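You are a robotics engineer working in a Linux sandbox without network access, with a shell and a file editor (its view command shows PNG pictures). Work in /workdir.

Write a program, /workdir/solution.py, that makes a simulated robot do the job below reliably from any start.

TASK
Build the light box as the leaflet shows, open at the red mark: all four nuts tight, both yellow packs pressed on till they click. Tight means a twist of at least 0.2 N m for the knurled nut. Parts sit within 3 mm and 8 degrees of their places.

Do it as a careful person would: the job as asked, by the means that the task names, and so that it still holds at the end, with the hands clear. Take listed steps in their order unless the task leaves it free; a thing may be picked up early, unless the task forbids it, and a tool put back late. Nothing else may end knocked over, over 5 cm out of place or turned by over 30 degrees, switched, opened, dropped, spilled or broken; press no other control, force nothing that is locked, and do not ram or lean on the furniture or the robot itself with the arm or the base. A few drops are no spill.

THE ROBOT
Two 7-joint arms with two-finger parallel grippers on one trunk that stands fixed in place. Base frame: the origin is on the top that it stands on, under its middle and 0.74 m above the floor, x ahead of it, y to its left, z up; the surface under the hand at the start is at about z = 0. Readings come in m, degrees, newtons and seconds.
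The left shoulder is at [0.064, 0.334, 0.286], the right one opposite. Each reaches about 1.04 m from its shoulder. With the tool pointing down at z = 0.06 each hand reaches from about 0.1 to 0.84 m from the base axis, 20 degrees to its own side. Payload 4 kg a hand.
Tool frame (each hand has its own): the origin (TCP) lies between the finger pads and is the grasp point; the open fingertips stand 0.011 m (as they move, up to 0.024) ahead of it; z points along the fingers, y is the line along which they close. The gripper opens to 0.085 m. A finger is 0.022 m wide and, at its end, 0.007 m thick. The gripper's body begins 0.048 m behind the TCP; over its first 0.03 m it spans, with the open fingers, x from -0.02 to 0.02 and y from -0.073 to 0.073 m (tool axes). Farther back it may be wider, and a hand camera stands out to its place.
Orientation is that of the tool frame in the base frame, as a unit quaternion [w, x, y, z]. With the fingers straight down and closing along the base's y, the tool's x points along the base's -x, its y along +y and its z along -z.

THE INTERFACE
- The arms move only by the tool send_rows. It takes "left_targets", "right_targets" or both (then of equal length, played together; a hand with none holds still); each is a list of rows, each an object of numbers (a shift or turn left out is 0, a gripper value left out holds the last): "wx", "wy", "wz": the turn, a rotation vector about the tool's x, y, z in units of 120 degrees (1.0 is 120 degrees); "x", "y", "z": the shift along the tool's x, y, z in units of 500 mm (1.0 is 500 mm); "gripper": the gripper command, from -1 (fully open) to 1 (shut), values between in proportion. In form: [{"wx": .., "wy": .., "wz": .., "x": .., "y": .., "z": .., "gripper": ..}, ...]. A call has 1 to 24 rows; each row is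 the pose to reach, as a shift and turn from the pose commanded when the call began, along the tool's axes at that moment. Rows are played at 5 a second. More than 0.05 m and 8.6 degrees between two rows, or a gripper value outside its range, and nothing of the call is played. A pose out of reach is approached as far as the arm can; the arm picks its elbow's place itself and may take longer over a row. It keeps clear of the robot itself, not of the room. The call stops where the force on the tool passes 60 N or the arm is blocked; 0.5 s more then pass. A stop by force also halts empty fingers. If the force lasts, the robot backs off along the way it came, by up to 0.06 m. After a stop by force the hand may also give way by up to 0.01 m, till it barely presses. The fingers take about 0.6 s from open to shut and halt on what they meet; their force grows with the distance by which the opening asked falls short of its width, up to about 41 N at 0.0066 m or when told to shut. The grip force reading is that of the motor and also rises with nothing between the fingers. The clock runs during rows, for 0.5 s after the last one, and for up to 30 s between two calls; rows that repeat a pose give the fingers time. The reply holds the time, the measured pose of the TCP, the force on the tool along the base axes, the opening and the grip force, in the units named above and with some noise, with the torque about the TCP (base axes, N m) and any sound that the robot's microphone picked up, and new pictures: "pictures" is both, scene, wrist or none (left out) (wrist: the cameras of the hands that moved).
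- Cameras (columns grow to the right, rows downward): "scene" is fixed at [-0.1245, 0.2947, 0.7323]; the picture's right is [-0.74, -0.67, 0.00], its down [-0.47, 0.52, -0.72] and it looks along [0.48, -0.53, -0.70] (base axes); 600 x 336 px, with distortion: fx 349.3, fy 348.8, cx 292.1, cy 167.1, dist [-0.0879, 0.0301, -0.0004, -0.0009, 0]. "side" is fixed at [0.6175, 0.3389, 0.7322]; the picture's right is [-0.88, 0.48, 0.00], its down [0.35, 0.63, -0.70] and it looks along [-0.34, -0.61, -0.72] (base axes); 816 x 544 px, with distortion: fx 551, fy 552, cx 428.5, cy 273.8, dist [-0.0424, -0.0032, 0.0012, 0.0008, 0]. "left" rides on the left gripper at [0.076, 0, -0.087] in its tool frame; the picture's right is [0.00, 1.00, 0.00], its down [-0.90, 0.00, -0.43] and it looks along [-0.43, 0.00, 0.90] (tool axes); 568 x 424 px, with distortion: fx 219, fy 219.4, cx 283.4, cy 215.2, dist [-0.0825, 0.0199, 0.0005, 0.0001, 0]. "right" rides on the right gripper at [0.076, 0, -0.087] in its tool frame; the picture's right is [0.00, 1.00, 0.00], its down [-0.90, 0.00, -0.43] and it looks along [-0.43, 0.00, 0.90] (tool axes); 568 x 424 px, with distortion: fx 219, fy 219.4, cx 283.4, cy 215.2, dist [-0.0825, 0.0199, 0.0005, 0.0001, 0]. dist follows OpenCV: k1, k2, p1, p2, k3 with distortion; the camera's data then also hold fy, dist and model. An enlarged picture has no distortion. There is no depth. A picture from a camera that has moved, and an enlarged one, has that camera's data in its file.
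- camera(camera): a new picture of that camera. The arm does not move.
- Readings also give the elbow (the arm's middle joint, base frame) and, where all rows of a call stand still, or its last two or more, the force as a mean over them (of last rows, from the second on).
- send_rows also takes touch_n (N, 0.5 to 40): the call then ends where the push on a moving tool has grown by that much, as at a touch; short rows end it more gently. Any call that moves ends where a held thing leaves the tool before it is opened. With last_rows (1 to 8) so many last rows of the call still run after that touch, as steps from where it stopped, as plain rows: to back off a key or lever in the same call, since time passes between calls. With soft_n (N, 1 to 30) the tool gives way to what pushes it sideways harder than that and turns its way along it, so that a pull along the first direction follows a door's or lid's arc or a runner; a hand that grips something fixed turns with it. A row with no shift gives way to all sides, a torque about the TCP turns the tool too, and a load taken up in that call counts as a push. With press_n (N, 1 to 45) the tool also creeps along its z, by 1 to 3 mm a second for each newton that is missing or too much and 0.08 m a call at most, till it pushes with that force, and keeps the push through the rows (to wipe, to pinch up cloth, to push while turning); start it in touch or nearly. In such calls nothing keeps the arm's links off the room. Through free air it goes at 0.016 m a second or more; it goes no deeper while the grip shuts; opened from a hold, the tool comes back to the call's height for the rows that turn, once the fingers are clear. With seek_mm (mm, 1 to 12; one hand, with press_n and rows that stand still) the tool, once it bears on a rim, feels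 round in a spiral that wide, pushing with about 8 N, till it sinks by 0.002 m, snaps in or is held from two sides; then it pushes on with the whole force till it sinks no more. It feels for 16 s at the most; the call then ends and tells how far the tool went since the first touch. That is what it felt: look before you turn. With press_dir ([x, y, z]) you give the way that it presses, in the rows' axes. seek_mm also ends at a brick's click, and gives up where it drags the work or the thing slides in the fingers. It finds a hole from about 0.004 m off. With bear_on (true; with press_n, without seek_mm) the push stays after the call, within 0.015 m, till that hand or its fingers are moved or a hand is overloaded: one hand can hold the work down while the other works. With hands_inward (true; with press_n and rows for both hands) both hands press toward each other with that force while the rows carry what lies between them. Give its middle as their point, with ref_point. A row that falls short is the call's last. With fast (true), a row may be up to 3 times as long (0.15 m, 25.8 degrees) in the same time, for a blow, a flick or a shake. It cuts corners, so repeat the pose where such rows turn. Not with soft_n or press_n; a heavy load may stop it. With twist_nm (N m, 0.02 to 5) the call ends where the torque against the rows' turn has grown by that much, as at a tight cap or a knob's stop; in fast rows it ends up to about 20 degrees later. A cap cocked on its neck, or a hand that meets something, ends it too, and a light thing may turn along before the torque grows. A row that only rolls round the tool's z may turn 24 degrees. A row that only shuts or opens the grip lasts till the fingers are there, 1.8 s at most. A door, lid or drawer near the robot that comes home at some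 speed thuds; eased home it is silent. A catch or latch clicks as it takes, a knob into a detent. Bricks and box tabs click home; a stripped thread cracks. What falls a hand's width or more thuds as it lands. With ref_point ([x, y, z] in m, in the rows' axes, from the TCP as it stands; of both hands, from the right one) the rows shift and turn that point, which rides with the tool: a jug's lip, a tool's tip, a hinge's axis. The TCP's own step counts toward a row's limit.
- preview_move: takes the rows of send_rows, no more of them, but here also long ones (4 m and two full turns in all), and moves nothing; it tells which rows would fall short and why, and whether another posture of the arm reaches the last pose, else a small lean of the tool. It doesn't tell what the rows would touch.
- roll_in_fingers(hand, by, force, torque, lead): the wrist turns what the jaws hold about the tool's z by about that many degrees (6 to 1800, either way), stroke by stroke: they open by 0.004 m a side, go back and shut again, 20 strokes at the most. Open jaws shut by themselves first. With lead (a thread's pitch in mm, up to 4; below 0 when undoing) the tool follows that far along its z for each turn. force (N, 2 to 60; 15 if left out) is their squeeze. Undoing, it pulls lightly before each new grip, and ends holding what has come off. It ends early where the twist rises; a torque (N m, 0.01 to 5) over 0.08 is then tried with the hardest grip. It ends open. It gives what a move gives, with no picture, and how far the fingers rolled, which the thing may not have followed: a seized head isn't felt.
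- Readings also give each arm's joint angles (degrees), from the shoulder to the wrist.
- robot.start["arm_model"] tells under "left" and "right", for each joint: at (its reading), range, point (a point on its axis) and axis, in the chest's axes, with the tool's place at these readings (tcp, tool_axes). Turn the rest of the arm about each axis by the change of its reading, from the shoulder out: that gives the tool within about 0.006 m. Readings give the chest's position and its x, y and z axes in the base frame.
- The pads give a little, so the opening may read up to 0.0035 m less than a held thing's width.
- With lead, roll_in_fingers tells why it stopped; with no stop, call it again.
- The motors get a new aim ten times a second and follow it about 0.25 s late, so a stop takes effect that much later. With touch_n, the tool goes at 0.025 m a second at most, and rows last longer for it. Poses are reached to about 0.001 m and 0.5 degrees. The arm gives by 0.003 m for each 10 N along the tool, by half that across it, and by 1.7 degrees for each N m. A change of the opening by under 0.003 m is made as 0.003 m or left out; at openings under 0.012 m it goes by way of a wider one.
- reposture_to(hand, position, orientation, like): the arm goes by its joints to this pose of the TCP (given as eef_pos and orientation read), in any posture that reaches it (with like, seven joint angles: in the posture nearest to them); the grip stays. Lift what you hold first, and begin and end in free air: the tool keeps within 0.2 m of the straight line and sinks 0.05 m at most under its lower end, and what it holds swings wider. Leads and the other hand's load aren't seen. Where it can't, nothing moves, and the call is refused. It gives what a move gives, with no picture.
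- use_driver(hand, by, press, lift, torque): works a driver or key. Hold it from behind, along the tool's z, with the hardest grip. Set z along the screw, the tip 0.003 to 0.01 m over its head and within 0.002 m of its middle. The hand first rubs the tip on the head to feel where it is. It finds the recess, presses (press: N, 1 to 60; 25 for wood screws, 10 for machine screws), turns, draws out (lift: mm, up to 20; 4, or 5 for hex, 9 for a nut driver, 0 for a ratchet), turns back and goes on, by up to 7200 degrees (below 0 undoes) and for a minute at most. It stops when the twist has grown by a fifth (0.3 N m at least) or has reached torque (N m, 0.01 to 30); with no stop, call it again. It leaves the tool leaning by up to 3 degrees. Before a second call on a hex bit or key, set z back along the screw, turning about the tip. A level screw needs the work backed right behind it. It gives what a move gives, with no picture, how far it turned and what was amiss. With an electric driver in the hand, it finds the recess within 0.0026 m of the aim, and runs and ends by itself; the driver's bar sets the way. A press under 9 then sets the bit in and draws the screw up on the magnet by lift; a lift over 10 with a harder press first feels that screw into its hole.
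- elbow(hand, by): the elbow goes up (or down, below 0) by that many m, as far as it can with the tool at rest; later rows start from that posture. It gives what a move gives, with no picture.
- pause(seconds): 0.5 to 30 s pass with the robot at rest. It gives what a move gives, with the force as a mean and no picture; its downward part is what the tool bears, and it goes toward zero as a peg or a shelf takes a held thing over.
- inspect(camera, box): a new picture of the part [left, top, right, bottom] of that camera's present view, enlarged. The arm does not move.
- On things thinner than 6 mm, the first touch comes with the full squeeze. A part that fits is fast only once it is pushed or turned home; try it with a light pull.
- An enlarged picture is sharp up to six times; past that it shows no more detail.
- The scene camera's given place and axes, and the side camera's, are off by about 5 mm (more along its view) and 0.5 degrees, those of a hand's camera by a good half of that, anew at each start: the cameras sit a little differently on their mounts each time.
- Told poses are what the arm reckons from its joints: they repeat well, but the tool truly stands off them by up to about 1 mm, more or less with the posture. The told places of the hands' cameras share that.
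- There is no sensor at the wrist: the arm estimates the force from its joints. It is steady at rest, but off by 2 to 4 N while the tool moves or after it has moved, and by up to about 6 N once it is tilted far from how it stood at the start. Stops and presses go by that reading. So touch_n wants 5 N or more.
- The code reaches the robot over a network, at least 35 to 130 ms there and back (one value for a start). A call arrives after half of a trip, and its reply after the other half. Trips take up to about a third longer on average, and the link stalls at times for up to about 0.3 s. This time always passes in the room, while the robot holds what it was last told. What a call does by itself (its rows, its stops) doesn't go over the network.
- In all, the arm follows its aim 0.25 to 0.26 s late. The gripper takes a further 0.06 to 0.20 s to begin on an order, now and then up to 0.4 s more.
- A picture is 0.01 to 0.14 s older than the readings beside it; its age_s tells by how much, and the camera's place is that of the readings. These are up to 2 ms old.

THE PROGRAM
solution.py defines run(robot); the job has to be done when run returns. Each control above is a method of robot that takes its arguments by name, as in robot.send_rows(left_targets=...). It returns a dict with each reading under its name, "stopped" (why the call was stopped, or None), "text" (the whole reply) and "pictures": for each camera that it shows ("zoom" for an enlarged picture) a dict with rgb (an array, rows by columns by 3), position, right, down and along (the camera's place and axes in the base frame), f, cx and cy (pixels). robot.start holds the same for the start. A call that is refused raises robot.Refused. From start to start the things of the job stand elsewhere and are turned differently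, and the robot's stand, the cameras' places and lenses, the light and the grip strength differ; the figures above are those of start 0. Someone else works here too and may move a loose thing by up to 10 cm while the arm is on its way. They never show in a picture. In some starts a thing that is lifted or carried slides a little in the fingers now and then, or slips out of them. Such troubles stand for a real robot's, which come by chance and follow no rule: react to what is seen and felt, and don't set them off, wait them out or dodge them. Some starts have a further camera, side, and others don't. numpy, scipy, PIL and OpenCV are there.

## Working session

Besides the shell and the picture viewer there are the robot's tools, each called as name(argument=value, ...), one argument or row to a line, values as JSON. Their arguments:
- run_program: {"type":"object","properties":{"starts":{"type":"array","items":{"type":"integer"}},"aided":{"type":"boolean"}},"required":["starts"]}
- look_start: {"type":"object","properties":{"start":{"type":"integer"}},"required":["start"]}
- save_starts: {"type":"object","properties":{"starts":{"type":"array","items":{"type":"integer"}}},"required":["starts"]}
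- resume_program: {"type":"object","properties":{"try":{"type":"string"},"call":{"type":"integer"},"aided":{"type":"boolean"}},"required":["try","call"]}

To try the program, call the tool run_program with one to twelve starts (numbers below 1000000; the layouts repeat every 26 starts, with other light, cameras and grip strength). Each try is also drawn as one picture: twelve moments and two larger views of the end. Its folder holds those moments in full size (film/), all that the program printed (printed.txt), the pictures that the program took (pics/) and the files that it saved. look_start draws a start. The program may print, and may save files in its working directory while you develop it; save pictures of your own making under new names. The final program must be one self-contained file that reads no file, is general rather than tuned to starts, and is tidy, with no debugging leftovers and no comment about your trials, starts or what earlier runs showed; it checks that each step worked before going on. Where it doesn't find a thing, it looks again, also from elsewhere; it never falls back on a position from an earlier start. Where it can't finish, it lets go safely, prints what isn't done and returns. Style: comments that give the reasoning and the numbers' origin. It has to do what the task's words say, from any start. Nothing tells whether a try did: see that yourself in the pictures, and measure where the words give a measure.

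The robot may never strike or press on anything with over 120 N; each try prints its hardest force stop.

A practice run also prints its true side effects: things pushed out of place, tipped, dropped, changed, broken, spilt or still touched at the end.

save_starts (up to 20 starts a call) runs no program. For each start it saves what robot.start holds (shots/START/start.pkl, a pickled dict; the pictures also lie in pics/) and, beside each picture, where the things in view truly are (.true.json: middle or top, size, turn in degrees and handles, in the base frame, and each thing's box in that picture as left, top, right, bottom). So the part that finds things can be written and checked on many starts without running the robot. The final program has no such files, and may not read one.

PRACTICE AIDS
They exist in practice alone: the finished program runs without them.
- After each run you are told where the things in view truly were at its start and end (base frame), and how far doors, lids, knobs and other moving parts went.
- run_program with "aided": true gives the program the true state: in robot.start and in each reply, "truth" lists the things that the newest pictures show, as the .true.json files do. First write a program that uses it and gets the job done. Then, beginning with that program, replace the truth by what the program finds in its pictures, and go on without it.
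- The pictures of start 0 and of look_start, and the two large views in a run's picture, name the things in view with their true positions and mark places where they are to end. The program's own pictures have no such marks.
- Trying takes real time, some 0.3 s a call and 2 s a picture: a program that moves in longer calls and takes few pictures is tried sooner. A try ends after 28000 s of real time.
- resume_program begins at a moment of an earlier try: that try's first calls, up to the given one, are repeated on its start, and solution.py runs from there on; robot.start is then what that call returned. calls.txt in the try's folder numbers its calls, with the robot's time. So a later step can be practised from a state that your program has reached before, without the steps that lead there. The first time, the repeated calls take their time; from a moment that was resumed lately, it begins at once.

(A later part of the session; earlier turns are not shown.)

run_program(
  starts=[50,51,52,53,54,55,56,57,58,59,60,61],
)

```text
start 50: the program ran to its end; ended at 1693 s after 532 calls; force stops 0; side effects: none; picture: runs/047_start50/film.png
truly, at the start (base frame, m): light box base middle [0.414, -0.325, 0.078], turned -96.0 degrees; grooved post middle [0.475, -0.53, 0.065], turned -95.0 degrees; grooved post middle [0.469, -0.6, 0.065], turned -95.0 degrees; grooved post middle [0.411, -0.525, 0.065], turned -95.0 degrees; grooved post middle [0.405, -0.594, 0.065], turned -95.0 degrees; diffuser panel middle [0.376, -0.094, 0.059], turned -88.0 degrees; diffuser panel middle [0.416, -0.092, 0.059], turned -88.0 degrees; backdrop panel middle [0.456, -0.091, 0.059], turned -88.0 degrees; sample puck middle [0.43, -0.672, 0.012], turned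 -143.0 degrees; top rail middle [0.253, -0.108, 0.016], turned -78.0 degrees; light bar middle [0.156, -0.151, 0.008], turned -106.0 degrees; top rail middle [0.307, -0.097, 0.016], turned -78.0 degrees; light bar middle [0.156, -0.532, 0.008], turned -173.0 degrees; knurled nut middle [0.306, -0.567, 0.008], turned 42.0 degrees; knurled nut middle [0.224, -0.65, 0.008], turned 129.0 degrees; knurled nut middle [0.182, -0.44, 0.008], turned -95.0 degrees
truly, at the end (base frame, m): light box base middle [0.414, -0.325, 0.078], turned -97.0 degrees; grooved post middle [0.359, -0.228, 0.069], turned -97.0 degrees; grooved post middle [0.469, -0.422, 0.069], turned -97.0 degrees; grooved post middle [0.339, -0.407, 0.069], turned -96.0 degrees; grooved post middle [0.489, -0.242, 0.069], turned -7.0 degrees; diffuser panel middle [0.424, -0.235, 0.068], turned 173.0 degrees; diffuser panel middle [0.404, -0.414, 0.068], turned 173.0 degrees; backdrop panel middle [0.479, -0.332, 0.068], turned 83.0 degrees; sample puck middle [0.415, -0.324, 0.02], turned -134.0 degrees; top rail middle [0.405, -0.414, 0.128], turned 173.0 degrees; light bar middle [0.479, -0.332, 0.14], turned -96.0 degrees; top rail middle [0.425, -0.235, 0.128], turned 174.0 degrees; light bar middle [0.351, -0.317, 0.14], turned -97.0 degrees; knurled nut middle [0.36, -0.228, 0.152], turned 148.0 degrees; knurled nut middle [0.339, -0.407, 0.152], turned 24.0 degrees; knurled nut middle [0.468, -0.421, 0.152], turned -170.0 degrees
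the light box is built

start 51: the program ran to its end; ended at 1957 s after 638 calls; force stops 0; side effects: none; picture: runs/047_start51/film.png
truly, at the start (base frame, m): light box base middle [0.412, -0.296, 0.078], turned -89.0 degrees; grooved post middle [0.469, -0.497, 0.065], turned -85.0 degrees; grooved post middle [0.474, -0.567, 0.065], turned -85.0 degrees; grooved post middle [0.405, -0.502, 0.065], turned -85.0 degrees; grooved post middle [0.411, -0.572, 0.065], turned -85.0 degrees; diffuser panel middle [0.402, -0.036, 0.059], turned -107.0 degrees; diffuser panel middle [0.44, -0.047, 0.059], turned -107.0 degrees; backdrop panel middle [0.478, -0.058, 0.059], turned -107.0 degrees; sample puck middle [0.617, -0.558, 0.012], turned -149.0 degrees; top rail middle [0.245, -0.061, 0.016], turned -95.0 degrees; light bar middle [0.183, -0.25, 0.02], turned -87.0 degrees; top rail middle [0.301, -0.066, 0.016], turned -95.0 degrees; light bar middle [0.169, -0.003, 0.008], turned 101.0 degrees; knurled nut middle [0.291, -0.349, 0.008], turned 83.0 degrees; knurled nut middle [0.264, -0.511, 0.008], turned 56.0 degrees; knurled nut middle [0.263, -0.416, 0.008], turned 129.0 degrees
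truly, at the end (base frame, m): light box base middle [0.412, -0.296, 0.078], turned -89.0 degrees; grooved post middle [0.345, -0.207, 0.069], turned -88.0 degrees; grooved post middle [0.48, -0.385, 0.069], turned -89.0 degrees; grooved post middle [0.35, -0.388, 0.069], turned -89.0 degrees; grooved post middle [0.475, -0.204, 0.069], turned -89.0 degrees; diffuser panel middle [0.411, -0.205, 0.068], turned -179.0 degrees; diffuser panel middle [0.415, -0.387, 0.068], turned -179.0 degrees; backdrop panel middle [0.478, -0.294, 0.068], turned -89.0 degrees; sample puck middle [0.413, -0.296, 0.02], turned 18.0 degrees; top rail middle [0.414, -0.386, 0.128], turned -178.0 degrees; light bar middle [0.348, -0.297, 0.14], turned -89.0 degrees; top rail middle [0.41, -0.205, 0.128], turned -179.0 degrees; light bar middle [0.478, -0.294, 0.14], turned 91.0 degrees; knurled nut middle [0.475, -0.204, 0.152], turned -112.0 degrees; knurled nut middle [0.345, -0.208, 0.152], turned 168.0 degrees; knurled nut middle [0.349, -0.387, 0.152], turned 43.0 degrees
nut: the hand can't get at the nut
nut: the hand can't get at the nut
nut: the hand can't get at the nut
the light box is built

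start 52: the program ran to its end; ended at 1750 s after 565 calls; force stops 0; side effects: none; picture: runs/047_start52/film.png
truly, at the start (base frame, m): light box base middle [0.426, -0.219, 0.078], turned -93.0 degrees; grooved post middle [0.487, -0.456, 0.065], turned -92.0 degrees; grooved post middle [0.484, -0.526, 0.065], turned -92.0 degrees; grooved post middle [0.423, -0.454, 0.065], turned -92.0 degrees; grooved post middle [0.421, -0.524, 0.065], turned -92.0 degrees; diffuser panel middle [0.4, 0.035, 0.059], turned -78.0 degrees; diffuser panel middle [0.439, 0.043, 0.059], turned -78.0 degrees; backdrop panel middle [0.478, 0.052, 0.059], turned -78.0 degrees; sample puck middle [0.318, -0.583, 0.012], turned -4.0 degrees; top rail middle [0.232, 0.046, 0.016], turned -82.0 degrees; light bar middle [0.152, -0.117, 0.008], turned 86.0 degrees; top rail middle [0.287, 0.054, 0.016], turned -82.0 degrees; light bar middle [0.298, -0.238, 0.02], turned -91.0 degrees; knurled nut middle [0.207, -0.362, 0.008], turned 105.0 degrees; knurled nut middle [0.248, -0.434, 0.008], turned 54.0 degrees; knurled nut middle [0.269, -0.382, 0.008], turned 88.0 degrees
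truly, at the end (base frame, m): light box base middle [0.426, -0.219, 0.078], turned -94.0 degrees; grooved post middle [0.367, -0.125, 0.069], turned -94.0 degrees; grooved post middle [0.485, -0.313, 0.069], turned -94.0 degrees; grooved post middle [0.356, -0.304, 0.069], turned -94.0 degrees; grooved post middle [0.497, -0.133, 0.069], turned -5.0 degrees; diffuser panel middle [0.432, -0.129, 0.068], turned 177.0 degrees; diffuser panel middle [0.421, -0.309, 0.068], turned 176.0 degrees; backdrop panel middle [0.491, -0.224, 0.068], turned -94.0 degrees; sample puck middle [0.425, -0.219, 0.02], turned 33.0 degrees; top rail middle [0.421, -0.309, 0.128], turned 176.0 degrees; light bar middle [0.491, -0.223, 0.14], turned 86.0 degrees; top rail middle [0.432, -0.129, 0.128], turned 176.0 degrees; light bar middle [0.362, -0.215, 0.14], turned -94.0 degrees; knurled nut middle [0.497, -0.133, 0.152], turned 176.0 degrees; knurled nut middle [0.355, -0.304, 0.152], turned 143.0 degrees; knurled nut middle [0.485, -0.313, 0.152], turned 160.0 degrees
puck: the part slipped out of the jaws
the light box is built

start 53: the program ran to its end; ended at 1711 s after 537 calls; force stops 0; side effects: none; picture: runs/047_start53/film.png
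truly, at the start (base frame, m): light box base middle [0.413, -0.236, 0.078], turned -87.0 degrees; grooved post middle [0.472, -0.42, 0.065], turned -90.0 degrees; grooved post middle [0.472, -0.49, 0.065], turned -90.0 degrees; grooved post middle [0.408, -0.42, 0.065], turned -90.0 degrees; grooved post middle [0.408, -0.49, 0.065], turned -90.0 degrees; diffuser panel middle [0.416, 0.013, 0.059], turned -86.0 degrees; diffuser panel middle [0.456, 0.015, 0.059], turned -86.0 degrees; backdrop panel middle [0.496, 0.018, 0.059], turned -86.0 degrees; sample puck middle [0.598, -0.515, 0.012], turned -166.0 degrees; top rail middle [0.253, 0.055, 0.016], turned -90.0 degrees; light bar middle [0.212, -0.214, 0.02], turned -69.0 degrees; top rail middle [0.309, 0.054, 0.016], turned -90.0 degrees; light bar middle [0.263, -0.195, 0.02], turned -69.0 degrees; knurled nut middle [0.143, -0.374, 0.008], turned 174.0 degrees; knurled nut middle [0.195, -0.423, 0.008], turned -49.0 degrees; knurled nut middle [0.255, -0.363, 0.008], turned -104.0 degrees
truly, at the end (base frame, m): light box base middle [0.413, -0.237, 0.078], turned -87.0 degrees; grooved post middle [0.343, -0.15, 0.069], turned -87.0 degrees; grooved post middle [0.483, -0.323, 0.069], turned -87.0 degrees; grooved post middle [0.353, -0.33, 0.069], turned -87.0 degrees; grooved post middle [0.474, -0.143, 0.069], turned -87.0 degrees; diffuser panel middle [0.409, -0.147, 0.068], turned -177.0 degrees; diffuser panel middle [0.418, -0.327, 0.068], turned -177.0 degrees; backdrop panel middle [0.479, -0.233, 0.068], turned -87.0 degrees; sample puck middle [0.414, -0.237, 0.02], turned -88.0 degrees; top rail middle [0.418, -0.327, 0.128], turned -177.0 degrees; light bar middle [0.479, -0.234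, 0.14], turned -87.0 degrees; top rail middle [0.409, -0.147, 0.128], turned -177.0 degrees; light bar middle [0.349, -0.24, 0.14], turned -87.0 degrees; knurled nut middle [0.473, -0.144, 0.152], turned -89.0 degrees; knurled nut middle [0.353, -0.33, 0.152], turned -134.0 degrees; knurled nut middle [0.343, -0.15, 0.152], turned -5.0 degrees
the light box is built

start 54: the program ran to its end; ended at 1826 s after 578 calls; force stops 0; side effects: none; picture: runs/047_start54/film.png
truly, at the start (base frame, m): light box base middle [0.424, -0.24, 0.078], turned 84.0 degrees; grooved post middle [0.492, -0.413, 0.065], turned -103.0 degrees; grooved post middle [0.477, -0.481, 0.065], turned -103.0 degrees; grooved post middle [0.43, -0.399, 0.065], turned -103.0 degrees; grooved post middle [0.414, -0.467, 0.065], turned -103.0 degrees; diffuser panel middle [0.388, 0.0, 0.059], turned -87.0 degrees; diffuser panel middle [0.428, 0.002, 0.059], turned -87.0 degrees; backdrop panel middle [0.468, 0.004, 0.059], turned -87.0 degrees; sample puck middle [0.346, -0.577, 0.012], turned -131.0 degrees; top rail middle [0.258, 0.006, 0.016], turned -97.0 degrees; light bar middle [0.171, -0.139, 0.008], turned 81.0 degrees; top rail middle [0.314, -0.001, 0.016], turned -97.0 degrees; light bar middle [0.154, -0.452, 0.008], turned -81.0 degrees; knurled nut middle [0.288, -0.359, 0.008], turned -35.0 degrees; knurled nut middle [0.221, -0.394, 0.008], turned 129.0 degrees; knurled nut middle [0.274, -0.414, 0.008], turned 87.0 degrees
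truly, at the end (base frame, m): light box base middle [0.424, -0.24, 0.078], turned 84.0 degrees; grooved post middle [0.35, -0.323, 0.069], turned 172.0 degrees; grooved post middle [0.498, -0.158, 0.069], turned -96.0 degrees; grooved post middle [0.48, -0.337, 0.069], turned -96.0 degrees; grooved post middle [0.369, -0.144, 0.069], turned -96.0 degrees; diffuser panel middle [0.415, -0.331, 0.068], turned 174.0 degrees; diffuser panel middle [0.433, -0.151, 0.068], turned 174.0 degrees; backdrop panel middle [0.36, -0.234, 0.068], turned -96.0 degrees; sample puck middle [0.425, -0.241, 0.02], turned 148.0 degrees; top rail middle [0.434, -0.151, 0.128], turned 174.0 degrees; light bar middle [0.36, -0.234, 0.14], turned 84.0 degrees; top rail middle [0.415, -0.33, 0.128], turned 174.0 degrees; light bar middle [0.49, -0.247, 0.14], turned 84.0 degrees; knurled nut middle [0.35, -0.323, 0.152], turned 92.0 degrees; knurled nut middle [0.369, -0.144, 0.152], turned -120.0 degrees; knurled nut middle [0.498, -0.158, 0.152], turned 159.0 degrees
nut: the nut isn't where it was
the light box is built

start 55: the program ran to its end; ended at 2230 s after 712 calls; force stops 0; side effects: none; picture: runs/047_start55/film.png
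truly, at the start (base frame, m): light box base middle [0.42, -0.216, 0.078], turned 90.0 degrees; grooved post middle [0.488, -0.448, 0.065], turned -95.0 degrees; grooved post middle [0.482, -0.518, 0.065], turned -95.0 degrees; grooved post middle [0.424, -0.442, 0.065], turned -95.0 degrees; grooved post middle [0.418, -0.512, 0.065], turned -95.0 degrees; diffuser panel middle [0.403, 0.031, 0.059], turned -102.0 degrees; diffuser panel middle [0.442, 0.022, 0.059], turned -102.0 degrees; backdrop panel middle [0.481, 0.014, 0.059], turned -102.0 degrees; sample puck middle [0.28, -0.591, 0.012], turned 50.0 degrees; top rail middle [0.218, 0.016, 0.016], turned -129.0 degrees; light bar middle [0.243, -0.234, 0.02], turned -86.0 degrees; top rail middle [0.261, -0.02, 0.016], turned -129.0 degrees; light bar middle [0.145, -0.285, 0.008], turned 88.0 degrees; knurled nut middle [0.257, -0.495, 0.008], turned 3.0 degrees; knurled nut middle [0.433, -0.37, 0.008], turned -154.0 degrees; knurled nut middle [0.258, -0.395, 0.008], turned -167.0 degrees
truly, at the end (base frame, m): light box base middle [0.42, -0.217, 0.078], turned 91.0 degrees; grooved post middle [0.484, -0.126, 0.069], turned 1.0 degrees; grooved post middle [0.354, -0.128, 0.069], turned -90.0 degrees; grooved post middle [0.485, -0.307, 0.069], turned -89.0 degrees; grooved post middle [0.355, -0.307, 0.069], turned -90.0 degrees; diffuser panel middle [0.42, -0.308, 0.068], turned -180.0 degrees; diffuser panel middle [0.419, -0.127, 0.068], turned -179.0 degrees; backdrop panel middle [0.355, -0.218, 0.068], turned -90.0 degrees; sample puck middle [0.419, -0.218, 0.02], turned 5.0 degrees; top rail middle [0.42, -0.307, 0.128], turned -179.0 degrees; light bar middle [0.355, -0.218, 0.14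], turned -90.0 degrees; top rail middle [0.419, -0.126, 0.128], turned -180.0 degrees; light bar middle [0.485, -0.217, 0.14], turned 90.0 degrees; knurled nut middle [0.356, -0.308, 0.152], turned -155.0 degrees; knurled nut middle [0.486, -0.306, 0.152], turned 109.0 degrees; knurled nut middle [0.354, -0.128, 0.152], turned -31.0 degrees
diffuser: the diffuser isn't where it was
nut: the part slipped out of the jaws
pack: the part slipped out of the jaws
the light box is built

start 56: the program ran to its end; ended at 2206 s after 696 calls; force stops 0; side effects: size sample2 tipped; size sample2 was pushed out of place; picture: runs/047_start56/film.png
truly, at the start (base frame, m): light box base middle [0.358, -0.296, 0.078], turned -87.0 degrees; grooved post middle [0.431, -0.448, 0.065], turned -75.0 degrees; grooved post middle [0.449, -0.516, 0.065], turned -75.0 degrees; grooved post middle [0.369, -0.465, 0.065], turned -75.0 degrees; grooved post middle [0.388, -0.533, 0.065], turned -75.0 degrees; diffuser panel middle [0.36, -0.064, 0.059], turned -79.0 degrees; diffuser panel middle [0.399, -0.057, 0.059], turned -79.0 degrees; backdrop panel middle [0.438, -0.049, 0.059], turned -79.0 degrees; sample puck middle [0.307, -0.627, 0.012], turned 115.0 degrees; top rail middle [0.191, 0.002, 0.016], turned -130.0 degrees; light bar middle [0.164, -0.272, 0.02], turned -79.0 degrees; top rail middle [0.234, -0.033, 0.016], turned -130.0 degrees; light bar middle [0.217, -0.261, 0.02], turned -79.0 degrees; knurled nut middle [0.058, -0.481, 0.008], turned 103.0 degrees; knurled nut middle [0.175, -0.424, 0.008], turned -73.0 degrees; knurled nut middle [0.239, -0.433, 0.008], turned -107.0 degrees
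truly, at the end (base frame, m): light box base middle [0.358, -0.296, 0.078], turned -87.0 degrees; grooved post middle [0.418, -0.202, 0.069], turned 4.0 degrees; grooved post middle [0.298, -0.39, 0.069], turned -87.0 degrees; grooved post middle [0.288, -0.209, 0.069], turned -87.0 degrees; grooved post middle [0.428, -0.382, 0.069], turned 3.0 degrees; diffuser panel middle [0.352, -0.206, 0.068], turned -177.0 degrees; diffuser panel middle [0.363, -0.386, 0.068], turned -177.0 degrees; backdrop panel middle [0.423, -0.292, 0.068], turned -87.0 degrees; sample puck middle [0.358, -0.296, 0.02], turned 44.0 degrees; top rail middle [0.353, -0.206, 0.128], turned -177.0 degrees; light bar middle [0.423, -0.292, 0.14], turned -87.0 degrees; top rail middle [0.363, -0.385, 0.128], turned -177.0 degrees; light bar middle [0.293, -0.3, 0.14], turned -87.0 degrees; knurled nut middle [0.418, -0.202, 0.152], turned -148.0 degrees; knurled nut middle [0.428, -0.382, 0.152], turned -139.0 degrees; knurled nut middle [0.298, -0.389, 0.152], turned -115.0 degrees
post: the part slipped out of the jaws
post: the part slipped out of the jaws
nut: the nut isn't where it was
the light box is built

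start 57: the program ran to its end; ended at 1755 s after 547 calls; force stops 0; side effects: none; picture: runs/047_start57/film.png
truly, at the start (base frame, m): light box base middle [0.427, -0.018, 0.078], turned -88.0 degrees; grooved post middle [0.476, -0.184, 0.065], turned -90.0 degrees; grooved post middle [0.477, -0.254, 0.065], turned -90.0 degrees; grooved post middle [0.412, -0.184, 0.065], turned -90.0 degrees; grooved post middle [0.413, -0.254, 0.065], turned -90.0 degrees; diffuser panel middle [0.413, 0.227, 0.059], turned -98.0 degrees; diffuser panel middle [0.453, 0.222, 0.059], turned -98.0 degrees; backdrop panel middle [0.492, 0.217, 0.059], turned -98.0 degrees; sample puck middle [0.404, -0.333, 0.012], turned -99.0 degrees; top rail middle [0.21, 0.194, 0.016], turned -79.0 degrees; light bar middle [0.218, -0.017, 0.02], turned -92.0 degrees; top rail middle [0.265, 0.205, 0.016], turned -79.0 degrees; light bar middle [0.272, -0.019, 0.02], turned -92.0 degrees; knurled nut middle [0.104, -0.197, 0.008], turned 103.0 degrees; knurled nut middle [0.292, -0.371, 0.008], turned 7.0 degrees; knurled nut middle [0.295, -0.207, 0.008], turned -95.0 degrees
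truly, at the end (base frame, m): light box base middle [0.427, -0.018, 0.078], turned -89.0 degrees; grooved post middle [0.49, 0.074, 0.069], turned -89.0 degrees; grooved post middle [0.36, 0.071, 0.069], turned 1.0 degrees; grooved post middle [0.494, -0.106, 0.069], turned 1.0 degrees; grooved post middle [0.364, -0.109, 0.069], turned -89.0 degrees; diffuser panel middle [0.425, 0.073, 0.068], turned -179.0 degrees; diffuser panel middle [0.429, -0.107, 0.068], turned -179.0 degrees; backdrop panel middle [0.493, -0.016, 0.068], turned 91.0 degrees; sample puck middle [0.427, -0.017, 0.02], turned -23.0 degrees; top rail middle [0.429, -0.108, 0.128], turned -179.0 degrees; light bar middle [0.492, -0.016, 0.14], turned -89.0 degrees; top rail middle [0.426, 0.073, 0.128], turned -179.0 degrees; light bar middle [0.362, -0.019, 0.14], turned -89.0 degrees; knurled nut middle [0.49, 0.074, 0.152], turned 97.0 degrees; knurled nut middle [0.364, -0.109, 0.152], turned 42.0 degrees; knurled nut middle [0.36, 0.071, 0.152], turned -57.0 degrees
the light box is built

start 58: the program ran to its end; ended at 1956 s after 638 calls; force stops 0; side effects: none; picture: runs/047_start58/film.png
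truly, at the start (base frame, m): light box base middle [0.424, -0.13, 0.078], turned -94.0 degrees; grooved post middle [0.5, -0.298, 0.065], turned -92.0 degrees; grooved post middle [0.497, -0.368, 0.065], turned -92.0 degrees; grooved post middle [0.436, -0.295, 0.065], turned -92.0 degrees; grooved post middle [0.433, -0.365, 0.065], turned -92.0 degrees; diffuser panel middle [0.406, 0.107, 0.059], turned -99.0 degrees; diffuser panel middle [0.446, 0.101, 0.059], turned -99.0 degrees; backdrop panel middle [0.486, 0.095, 0.059], turned -99.0 degrees; sample puck middle [0.43, -0.468, 0.012], turned 145.0 degrees; top rail middle [0.196, 0.091, 0.016], turned -52.0 degrees; light bar middle [0.234, -0.106, 0.02], turned -94.0 degrees; top rail middle [0.241, 0.125, 0.016], turned -52.0 degrees; light bar middle [0.14, -0.165, 0.008], turned -116.0 degrees; knurled nut middle [0.287, -0.218, 0.008], turned 164.0 degrees; knurled nut middle [0.121, -0.406, 0.008], turned -94.0 degrees; knurled nut middle [0.234, -0.254, 0.008], turned -31.0 degrees
truly, at the end (base frame, m): light box base middle [0.424, -0.13, 0.078], turned -95.0 degrees; grooved post middle [0.496, -0.046, 0.069], turned 85.0 degrees; grooved post middle [0.352, -0.215, 0.069], turned -95.0 degrees; grooved post middle [0.481, -0.226, 0.069], turned -95.0 degrees; grooved post middle [0.367, -0.036, 0.069], turned -6.0 degrees; diffuser panel middle [0.432, -0.041, 0.068], turned 176.0 degrees; diffuser panel middle [0.417, -0.22, 0.068], turned 175.0 degrees; backdrop panel middle [0.49, -0.136, 0.068], turned 85.0 degrees; sample puck middle [0.424, -0.13, 0.02], turned 141.0 degrees; top rail middle [0.416, -0.221, 0.128], turned 176.0 degrees; light bar middle [0.488, -0.136, 0.14],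 turned -95.0 degrees; top rail middle [0.431, -0.041, 0.128], turned 176.0 degrees; light bar middle [0.359, -0.126, 0.14], turned -94.0 degrees; knurled nut middle [0.481, -0.225, 0.152], turned 98.0 degrees; knurled nut middle [0.496, -0.046, 0.152], turned -37.0 degrees; knurled nut middle [0.352, -0.215, 0.152], turned -26.0 degrees
post: the part slipped out of the jaws
post: the part slipped out of the jaws
nut: the jaws didn't close on the nut
the light box is built

start 59: the program ran to its end; ended at 1700 s after 537 calls; force stops 0; side effects: none; picture: runs/047_start59/film.png
truly, at the start (base frame, m): light box base middle [0.422, -0.125, 0.078], turned -82.0 degrees; grooved post middle [0.488, -0.314, 0.065], turned -98.0 degrees; grooved post middle [0.479, -0.383, 0.065], turned -98.0 degrees; grooved post middle [0.425, -0.305, 0.065], turned -98.0 degrees; grooved post middle [0.415, -0.375, 0.065], turned -98.0 degrees; diffuser panel middle [0.388, 0.134, 0.059], turned -85.0 degrees; diffuser panel middle [0.428, 0.138, 0.059], turned -85.0 degrees; backdrop panel middle [0.468, 0.141, 0.059], turned -85.0 degrees; sample puck middle [0.458, -0.495, 0.012], turned 122.0 degrees; top rail middle [0.23, 0.076, 0.016], turned -95.0 degrees; light bar middle [0.162, -0.037, 0.008], turned -92.0 degrees; top rail middle [0.286, 0.071, 0.016], turned -95.0 degrees; light bar middle [0.294, -0.128, 0.02], turned -90.0 degrees; knurled nut middle [0.206, -0.298, 0.008], turned -73.0 degrees; knurled nut middle [0.216, -0.354, 0.008], turned -138.0 degrees; knurled nut middle [0.174, -0.178, 0.008], turned -139.0 degrees
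truly, at the end (base frame, m): light box base middle [0.421, -0.125, 0.078], turned -82.0 degrees; grooved post middle [0.498, -0.205, 0.069], turned -82.0 degrees; grooved post middle [0.345, -0.044, 0.069], turned -83.0 degrees; grooved post middle [0.474, -0.027, 0.069], turned -82.0 degrees; grooved post middle [0.369, -0.223, 0.069], turned -83.0 degrees; diffuser panel middle [0.41, -0.036, 0.068], turned -172.0 degrees; diffuser panel middle [0.434, -0.214, 0.068], turned -172.0 degrees; backdrop panel middle [0.486, -0.116, 0.068], turned -82.0 degrees; sample puck middle [0.422, -0.124, 0.02], turned 175.0 degrees; top rail middle [0.434, -0.214, 0.128], turned -172.0 degrees; light bar middle [0.358, -0.133, 0.14], turned -82.0 degrees; top rail middle [0.41, -0.036, 0.128], turned -172.0 degrees; light bar middle [0.486, -0.116, 0.14], turned -82.0 degrees; knurled nut middle [0.474, -0.027, 0.152], turned -64.0 degrees; knurled nut middle [0.498, -0.205, 0.152], turned -51.0 degrees; knurled nut middle [0.369, -0.223, 0.152], turned 175.0 degrees
the light box is built

start 60: the program ran to its end; ended at 2185 s after 683 calls; force stops 0; side effects: none; picture: runs/047_start60/film.png
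truly, at the start (base frame, m): light box base middle [0.435, -0.025, 0.078], turned -90.0 degrees; grooved post middle [0.479, -0.233, 0.065], turned -91.0 degrees; grooved post middle [0.478, -0.303, 0.065], turned -91.0 degrees; grooved post middle [0.415, -0.232, 0.065], turned -91.0 degrees; grooved post middle [0.414, -0.302, 0.065], turned -91.0 degrees; diffuser panel middle [0.363, 0.201, 0.059], turned -96.0 degrees; diffuser panel middle [0.403, 0.197, 0.059], turned -96.0 degrees; backdrop panel middle [0.442, 0.193, 0.059], turned -96.0 degrees; sample puck middle [0.227, -0.393, 0.012], turned 72.0 degrees; top rail middle [0.216, 0.24, 0.016], turned -110.0 degrees; light bar middle [0.215, -0.013, 0.02], turned -58.0 degrees; top rail middle [0.268, 0.22, 0.016], turned -110.0 degrees; light bar middle [0.261, 0.016, 0.02], turned -58.0 degrees; knurled nut middle [0.157, -0.216, 0.008], turned -169.0 degrees; knurled nut middle [0.319, -0.36, 0.008], turned -86.0 degrees; knurled nut middle [0.256, -0.214, 0.008], turned -77.0 degrees
truly, at the end (base frame, m): light box base middle [0.435, -0.025, 0.078], turned -90.0 degrees; grooved post middle [0.5, -0.115, 0.069], turned -1.0 degrees; grooved post middle [0.371, 0.066, 0.069], turned 0.0 degrees; grooved post middle [0.501, 0.065, 0.069], turned 0.0 degrees; grooved post middle [0.369, -0.114, 0.069], turned -90.0 degrees; diffuser panel middle [0.436, 0.066, 0.068], turned 179.0 degrees; diffuser panel middle [0.433, -0.115, 0.068], turned 180.0 degrees; backdrop panel middle [0.501, -0.025, 0.068], turned -90.0 degrees; sample puck middle [0.435, -0.024, 0.02], turned -168.0 degrees; top rail middle [0.436, 0.066, 0.128], turned 179.0 degrees; light bar middle [0.5, -0.025, 0.14], turned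 -91.0 degrees; top rail middle [0.435, -0.115, 0.128], turned 180.0 degrees; light bar middle [0.37, -0.024, 0.14], turned -90.0 degrees; knurled nut middle [0.5, -0.115, 0.152], turned -151.0 degrees; knurled nut middle [0.37, -0.115, 0.152], turned -54.0 degrees; knurled nut middle [0.371, 0.065, 0.152], turned -56.0 degrees
nut: the part slipped out of the jaws
nut: the part slipped out of the jaws
nut: the part slipped out of the jaws
the light box is built

start 61: the program ran to its end; ended at 1745 s after 571 calls; force stops 0; side effects: none; picture: runs/047_start61/film.png
truly, at the start (base frame, m): light box base middle [0.415, -0.042, 0.078], turned -90.0 degrees; grooved post middle [0.471, -0.184, 0.065], turned -86.0 degrees; grooved post middle [0.476, -0.253, 0.065], turned -86.0 degrees; grooved post middle [0.407, -0.188, 0.065], turned -86.0 degrees; grooved post middle [0.412, -0.258, 0.065], turned -86.0 degrees; diffuser panel middle [0.378, 0.231, 0.059], turned -100.0 degrees; diffuser panel middle [0.417, 0.224, 0.059], turned -100.0 degrees; backdrop panel middle [0.457, 0.217, 0.059], turned -100.0 degrees; sample puck middle [0.507, -0.388, 0.012], turned -165.0 degrees; top rail middle [0.19, 0.212, 0.016], turned -92.0 degrees; light bar middle [0.238, -0.005, 0.02], turned -94.0 degrees; top rail middle [0.246, 0.21, 0.016], turned -92.0 degrees; light bar middle [0.292, -0.008, 0.02], turned -94.0 degrees; knurled nut middle [0.19, -0.179, 0.008], turned -151.0 degrees; knurled nut middle [0.077, -0.117, 0.008], turned 176.0 degrees; knurled nut middle [0.271, -0.219, 0.008], turned -174.0 degrees
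truly, at the end (base frame, m): light box base middle [0.415, -0.042, 0.078], turned -90.0 degrees; grooved post middle [0.481, 0.048, 0.069], turned -90.0 degrees; grooved post middle [0.351, 0.048, 0.069], turned 0.0 degrees; grooved post middle [0.48, -0.133, 0.069], turned 1.0 degrees; grooved post middle [0.35, -0.132, 0.069], turned -91.0 degrees; diffuser panel middle [0.416, 0.049, 0.068], turned 180.0 degrees; diffuser panel middle [0.415, -0.133, 0.068], turned 180.0 degrees; backdrop panel middle [0.481, -0.042, 0.068], turned -90.0 degrees; sample puck middle [0.416, -0.042, 0.02], turned 149.0 degrees; top rail middle [0.415, -0.133, 0.128], turned 180.0 degrees; light bar middle [0.481, -0.042, 0.14], turned -90.0 degrees; top rail middle [0.416, 0.048, 0.128], turned 180.0 degrees; light bar middle [0.35, -0.042, 0.14], turned -90.0 degrees; knurled nut middle [0.35, -0.132, 0.152], turned -136.0 degrees; knurled nut middle [0.481, 0.048, 0.152], turned -122.0 degrees; knurled nut middle [0.351, 0.048, 0.152], turned -125.0 degrees
pack: the part slipped out of the jaws
the light box is built
```

```bash
cd /workdir; md5sum solution.py dev/final_v1.py; wc solution.py; ls runs | tail -15; ls runs/047_start56; cat runs/047_start56/printed.txt; ls runs/047_start56/film; ls runs/047_start56/pics | wc -l
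```

```text
2266cbfd213d1d0d01083642b7912a28  solution.py
2266cbfd213d1d0d01083642b7912a28  dev/final_v1.py
 1815 12955 93841 solution.py
046_start44
046_start46
046_start47
047_start50
047_start51
047_start52
047_start53
047_start54
047_start55
047_start56
047_start57
047_start58
047_start59
047_start60
047_start61
calls.txt
film
film.png
pics
printed.txt
solution.py
post: the part slipped out of the jaws
post: the part slipped out of the jaws
nut: the nut isn't where it was
the light box is built
00_0s.png
01_44s.png
02_123s.png
03_182s.png
04_282s.png
05_466s.png
06_668s.png
07_1021s.png
08_1195s.png
09_1509s.png
10_1944s.png
11_2206s.png
366
```

View /workdir/runs/047_start56/film.png

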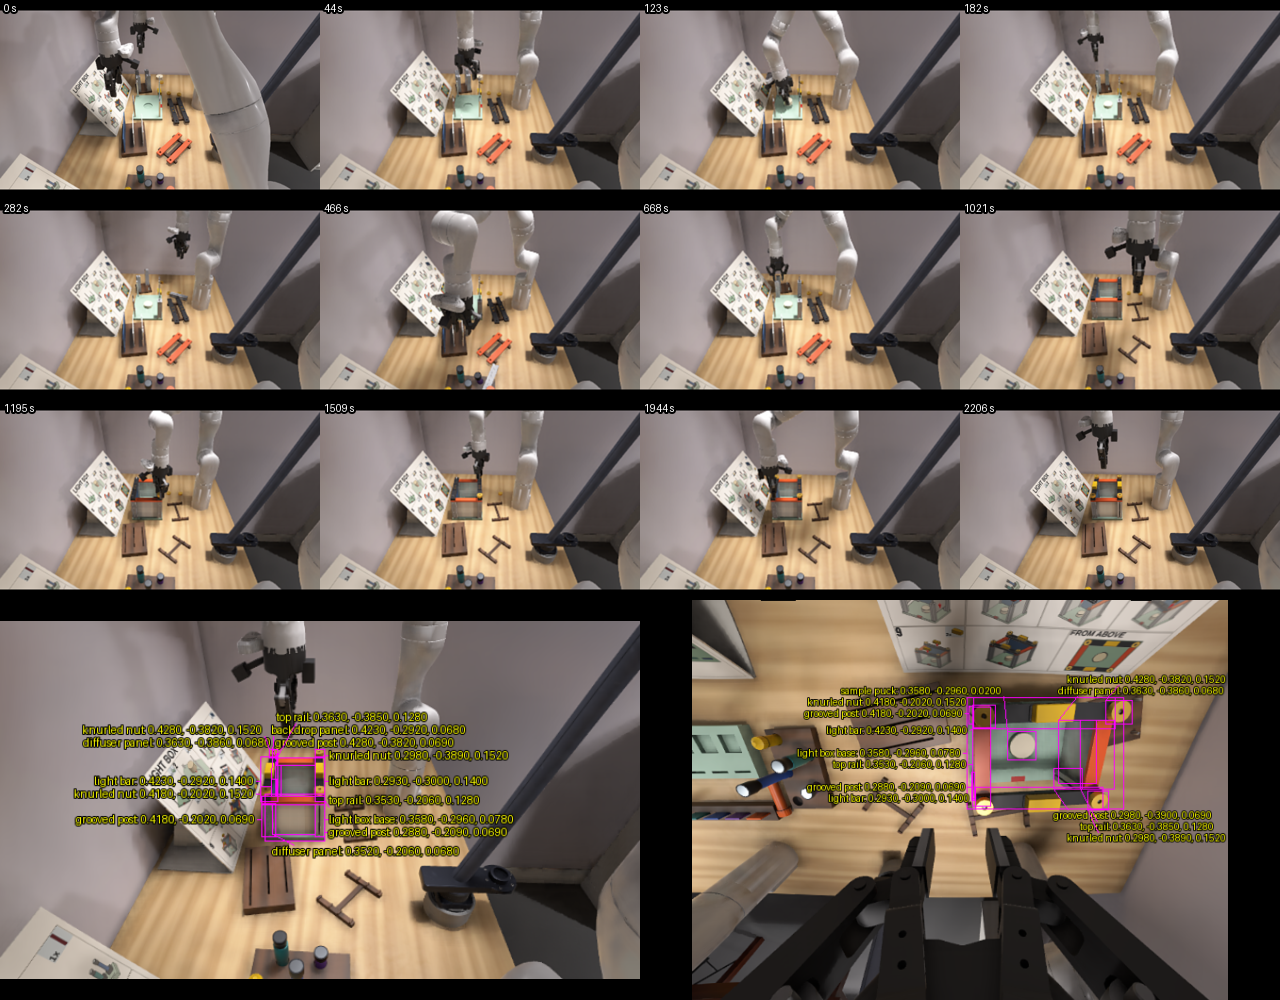

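```bash
cd /workdir; ls runs/047_start56/pics | grep -v json | tr '\n' ' '; echo; head -c 1500 runs/047_start56/calls.txt; wc runs/047_start56/calls.txt; cat dev/util.py
```

```text
000_left.png 000_right.png 000_scene.png 000_side.png 005_right.png 007_right.png 010_right.png 012_right.png 014_right.png 017_right.png 019_right.png 023_zoom.png 026_zoom.png 029_zoom.png 032_zoom.png 036_zoom.png 040_zoom.png 049_zoom.png 050_right.png 051_zoom.png 061_zoom.png 064_zoom.png 068_zoom.png 076_zoom.png 077_right.png 078_zoom.png 090_zoom.png 094_zoom.png 097_zoom.png 109_right.png 111_right.png 113_right.png 115_right.png 118_right.png 120_right.png 123_zoom.png 125_zoom.png 128_zoom.png 132_zoom.png 135_zoom.png 152_zoom.png 156_zoom.png 171_zoom.png 173_zoom.png 175_zoom.png 178_zoom.png 182_zoom.png 193_right.png 196_right.png 198_right.png 200_right.png 202_right.png 204_right.png 207_zoom.png 209_zoom.png 211_zoom.png 215_zoom.png 218_zoom.png 232_zoom.png 234_zoom.png 236_zoom.png 240_zoom.png 243_zoom.png 250_zoom.png 251_right.png 252_zoom.png 263_zoom.png 266_zoom.png 269_zoom.png 277_zoom.png 278_right.png 279_zoom.png 289_zoom.png 292_zoom.png 295_zoom.png 303_zoom.png 304_right.png 305_zoom.png 315_zoom.png 319_zoom.png 321_zoom.png 324_zoom.png 331_zoom.png 332_right.png 333_zoom.png 344_zoom.png 347_zoom.png 349_zoom.png 352_zoom.png 359_zoom.png 360_right.png 361_zoom.png 372_zoom.png 375_zoom.png 377_zoom.png 380_zoom.png 387_zoom.png 388_right.png 389_zoom.png 400_zoom.png 403_zoom.png 406_zoom.png 413_zoom.png 414_right.png 415_zoom.png 425_zoom.png 428_zoom.png 431_zoom.png 438_zoom.png 439_right.png 440_zoom.png 449_zoom.png 453_zoom.png 456_zoom.png 463_zoom.png 464_right.png 465_zoom.png 474_zoom.png 477_zoom.png 480_zoom.png 488_zoom.png 489_right.png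 490_zoom.png 499_zoom.png 502_zoom.png 505_zoom.png 509_right.png 511_right.png 513_right.png 516_right.png 518_right.png 520_right.png 522_zoom.png 524_zoom.png 526_zoom.png 528_zoom.png 531_zoom.png 533_zoom.png 536_zoom.png 539_zoom.png 546_zoom.png 547_right.png 548_zoom.png 556_zoom.png 559_zoom.png 562_zoom.png 576_zoom.png 579_zoom.png 586_zoom.png 587_right.png 588_zoom.png 596_zoom.png 599_zoom.png 602_zoom.png 616_zoom.png 619_zoom.png 626_zoom.png 627_right.png 628_zoom.png 636_zoom.png 639_zoom.png 642_zoom.png 655_zoom.png 658_zoom.png 665_zoom.png 666_right.png 667_zoom.png 675_zoom.png 678_zoom.png 681_zoom.png 694_zoom.png 697_zoom.png 704_zoom.png 705_right.png 706_zoom.png 722_zoom.png 725_zoom.png 728_zoom.png 736_zoom.png 737_right.png 738_zoom.png 753_zoom.png 755_zoom.png 
1 7.5 s reposture_to
2 14.4 s reposture_to
3 14.6 s camera
4 17.9 s reposture_to
5 18.0 s camera
6 20.8 s reposture_to
7 20.9 s camera
8 23.3 s reposture_to
9 23.4 s camera
10 25.4 s reposture_to
11 25.5 s camera
12 27.8 s reposture_to
13 27.9 s camera
14 32.8 s reposture_to
15 32.9 s camera
16 43.9 s reposture_to
17 44.1 s inspect
18 49.5 s reposture_to
19 49.7 s inspect
20 55.1 s reposture_to
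21 55.2 s inspect
22 60.7 s reposture_to
23 60.9 s inspect
24 87.2 s send_rows
25 90.4 s reposture_to
26 90.5 s inspect
27 91.5 s send_rows
28 97.9 s send_rows
29 98.1 s inspect
30 99.8 s send_rows
31 101.6 s send_rows
32 103.2 s send_rows
33 104.7 s send_rows
34 107.7 s send_rows
35 114.2 s reposture_to
36 114.3 s inspect
37 114.5 s camera
38 114.8 s inspect
39 115.6 s send_rows
40 122.8 s send_rows
41 124.0 s send_rows
42 126.5 s send_rows
43 127.5 s send_rows
44 128.8 s send_rows
45 131.4 s send_rows
46 131.6 s inspect
47 133.6 s send_rows
48 136.8 s reposture_to
49 136.9 s inspect
50 137.9 s send_rows
51 140.3 s send_rows
52 140.5 s inspect
53 142.2 s send_rows
54 144.9 s send_rows
55 146.1 s send_rows
56 147.6 s send_rows
57 150.5 s send_rows
58 154.6 s reposture_to
59 154.7 s inspect
60 154.9 s camera
61 155.2 s inspect
62 156.0 s send_rows
63 157.4 s send_rows
64 158.7 s send_rows
65 161.2 s send_rows
66 166.6 s send_rows
67 171.9 s send_rows
68 173.3 s send_rows
69 174.8 s send_rows
70 176.4 s send_rows
71 176.6 s inspect
72 178.2 s send_rows
73 182.4 s reposture_to
74 182.6 s   696  2784 15454 runs/047_start56/calls.txt
import pickle,sys,glob,time,json
import numpy as np,cv2
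np.set_printoptions(precision=2,suppress=True,linewidth=200)
def src(*pre):
    return ''.join(open(f).read() for f in sorted(glob.glob('/workdir/src/*.py')) if not pre or any(f.split('/')[-1].startswith(p) for p in pre))
def draw(view,items,scale=1,crop=False):
    im=np.clip(view.rgb[...,::-1],0,255).astype(np.uint8); im=cv2.resize(im,None,fx=scale,fy=scale,interpolation=cv2.INTER_CUBIC)
    for shape,T,col in items:
        uv,n,J=outline_in(view,shape,T,np.eye(6)[:1],[])
        for u,v in (uv+0.5)*scale-0.5: cv2.circle(im,(int(round(u*8)),int(round(v*8))),6,col,-1,cv2.LINE_AA,3)
    return im
def tile(ims,cols,out='/workdir/view/s1.png',w=None,labels=None):
    if w: ims=[cv2.resize(i,(w,int(i.shape[0]*w/i.shape[1])),interpolation=cv2.INTER_AREA) for i in ims]
    w=max(i.shape[1] for i in ims);h=max(i.shape[0] for i in ims)
    S=np.zeros(((len(ims)+cols-1)//cols*h,cols*w,3),np.uint8)
    for k,i in enumerate(ims):
        S[k//cols*h:k//cols*h+i.shape[0],k%cols*w:k%cols*w+i.shape[1]]=i
        if labels: cv2.putText(S,str(labels[k]),(k%cols*w+3,k//cols*h+14),0,0.45,(0,255,255),1,cv2.LINE_AA)
    cv2.imwrite(out,S)
def loadpic(f):
    c=json.load(open(f.replace('.png','.json'))); c['rgb']=cv2.imread(f)[...,::-1]
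    return {k:(np.array(v) if isinstance(v,list) else v) for k,v in c.items()}
def ortho(view,T,x0,x1,y0,y1,z,res=0.1e-3,grid=1e-3,gain=1.0):
    xs=np.arange(x0,x1,res);ys=np.arange(y1,y0,-res)
    P=np.stack(list(np.meshgrid(xs,ys))+[np.full((len(ys),len(xs)),z)],-1)
    im=np.clip(sample(view.rgb,view.project(apply(T,P)))[...,::-1]*gain,0,255).astype(np.uint8).copy()
    for x in np.arange(np.ceil(x0/grid),x1/grid):
        u=int(round((x*grid-x0)/res)); big=int(x)%5==0
        cv2.line(im,(u,0),(u,12 if big else 5),(0,255,255),1)
        if big: cv2.putText(im,'%g'%(x*grid*1e3),(u+2,22),0,.35,(0,255,255),1)
    for y in np.arange(np.ceil(y0/grid),y1/grid):
        v=int(round((y1-y*grid)/res)); big=int(y)%5==0
        cv2.line(im,(0,v),(12 if big else 5,v),(0,255,255),1)
        if big: cv2.putText(im,'%g'%(y*grid*1e3),(14,v+4),0,.35,(0,255,255),1)
    return im
def fitdims(views,make,p0,names=None,reach=(6,4,3,2,2)):
    """make(p)->list of (shape,T)"""
    p=np.array(p0,float)
    for r in reach:
        A=[];b=[]
        items=make(p); alts=[make(p+np.eye(len(p))[k]*1e-2) for k in range(len(p))]
        for v in views:
            for i,(sh,T) in enumerate(items):
                P,al,f1,f2=np.moveaxis(sh.points,1,0); ray=unit(apply(inv(T),v.pose[:3,3])-P)
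                keep=(np.maximum((f1*ray).sum(1),(f2*ray).sum(1))>0.02)&(np.abs((al*ray).sum(1))<0.985)
                keep&=v.shows(apply(T,P),[(s,S,-0.6e-3) for s,S in items])
                if not keep.any(): continue
                uv=v.project(apply(T,P[keep])); t=unit(v.project(apply(T,P[keep]+al[keep]*1e-4))-uv); n=t[:,::-1]*[1,-1]
                J=np.stack([((v.project(apply(a[i][1],a[i][0].points[keep,0]))-uv)*n).sum(1)/1e-2 for a in alts],1)
                o,f=nearest_edges(v,uv,n,r); A.append(J[f]);b.append(o[f])
        A=np.concatenate(A);b=np.concatenate(b);m=np.zeros(len(p))
        for _ in range(5):
            w=1/(1+((b-A@m)/(0.3*r))**2)**2; m=np.linalg.solve((A.T*w)@A+np.eye(len(p))*0.05,(A.T*w)@b)
        p+=m
    print(dict(zip(names.split(),np.round(p,2).tolist())),'n',len(b),'med',round(float(np.median(np.abs(b-A@m))),2))
    return p
```

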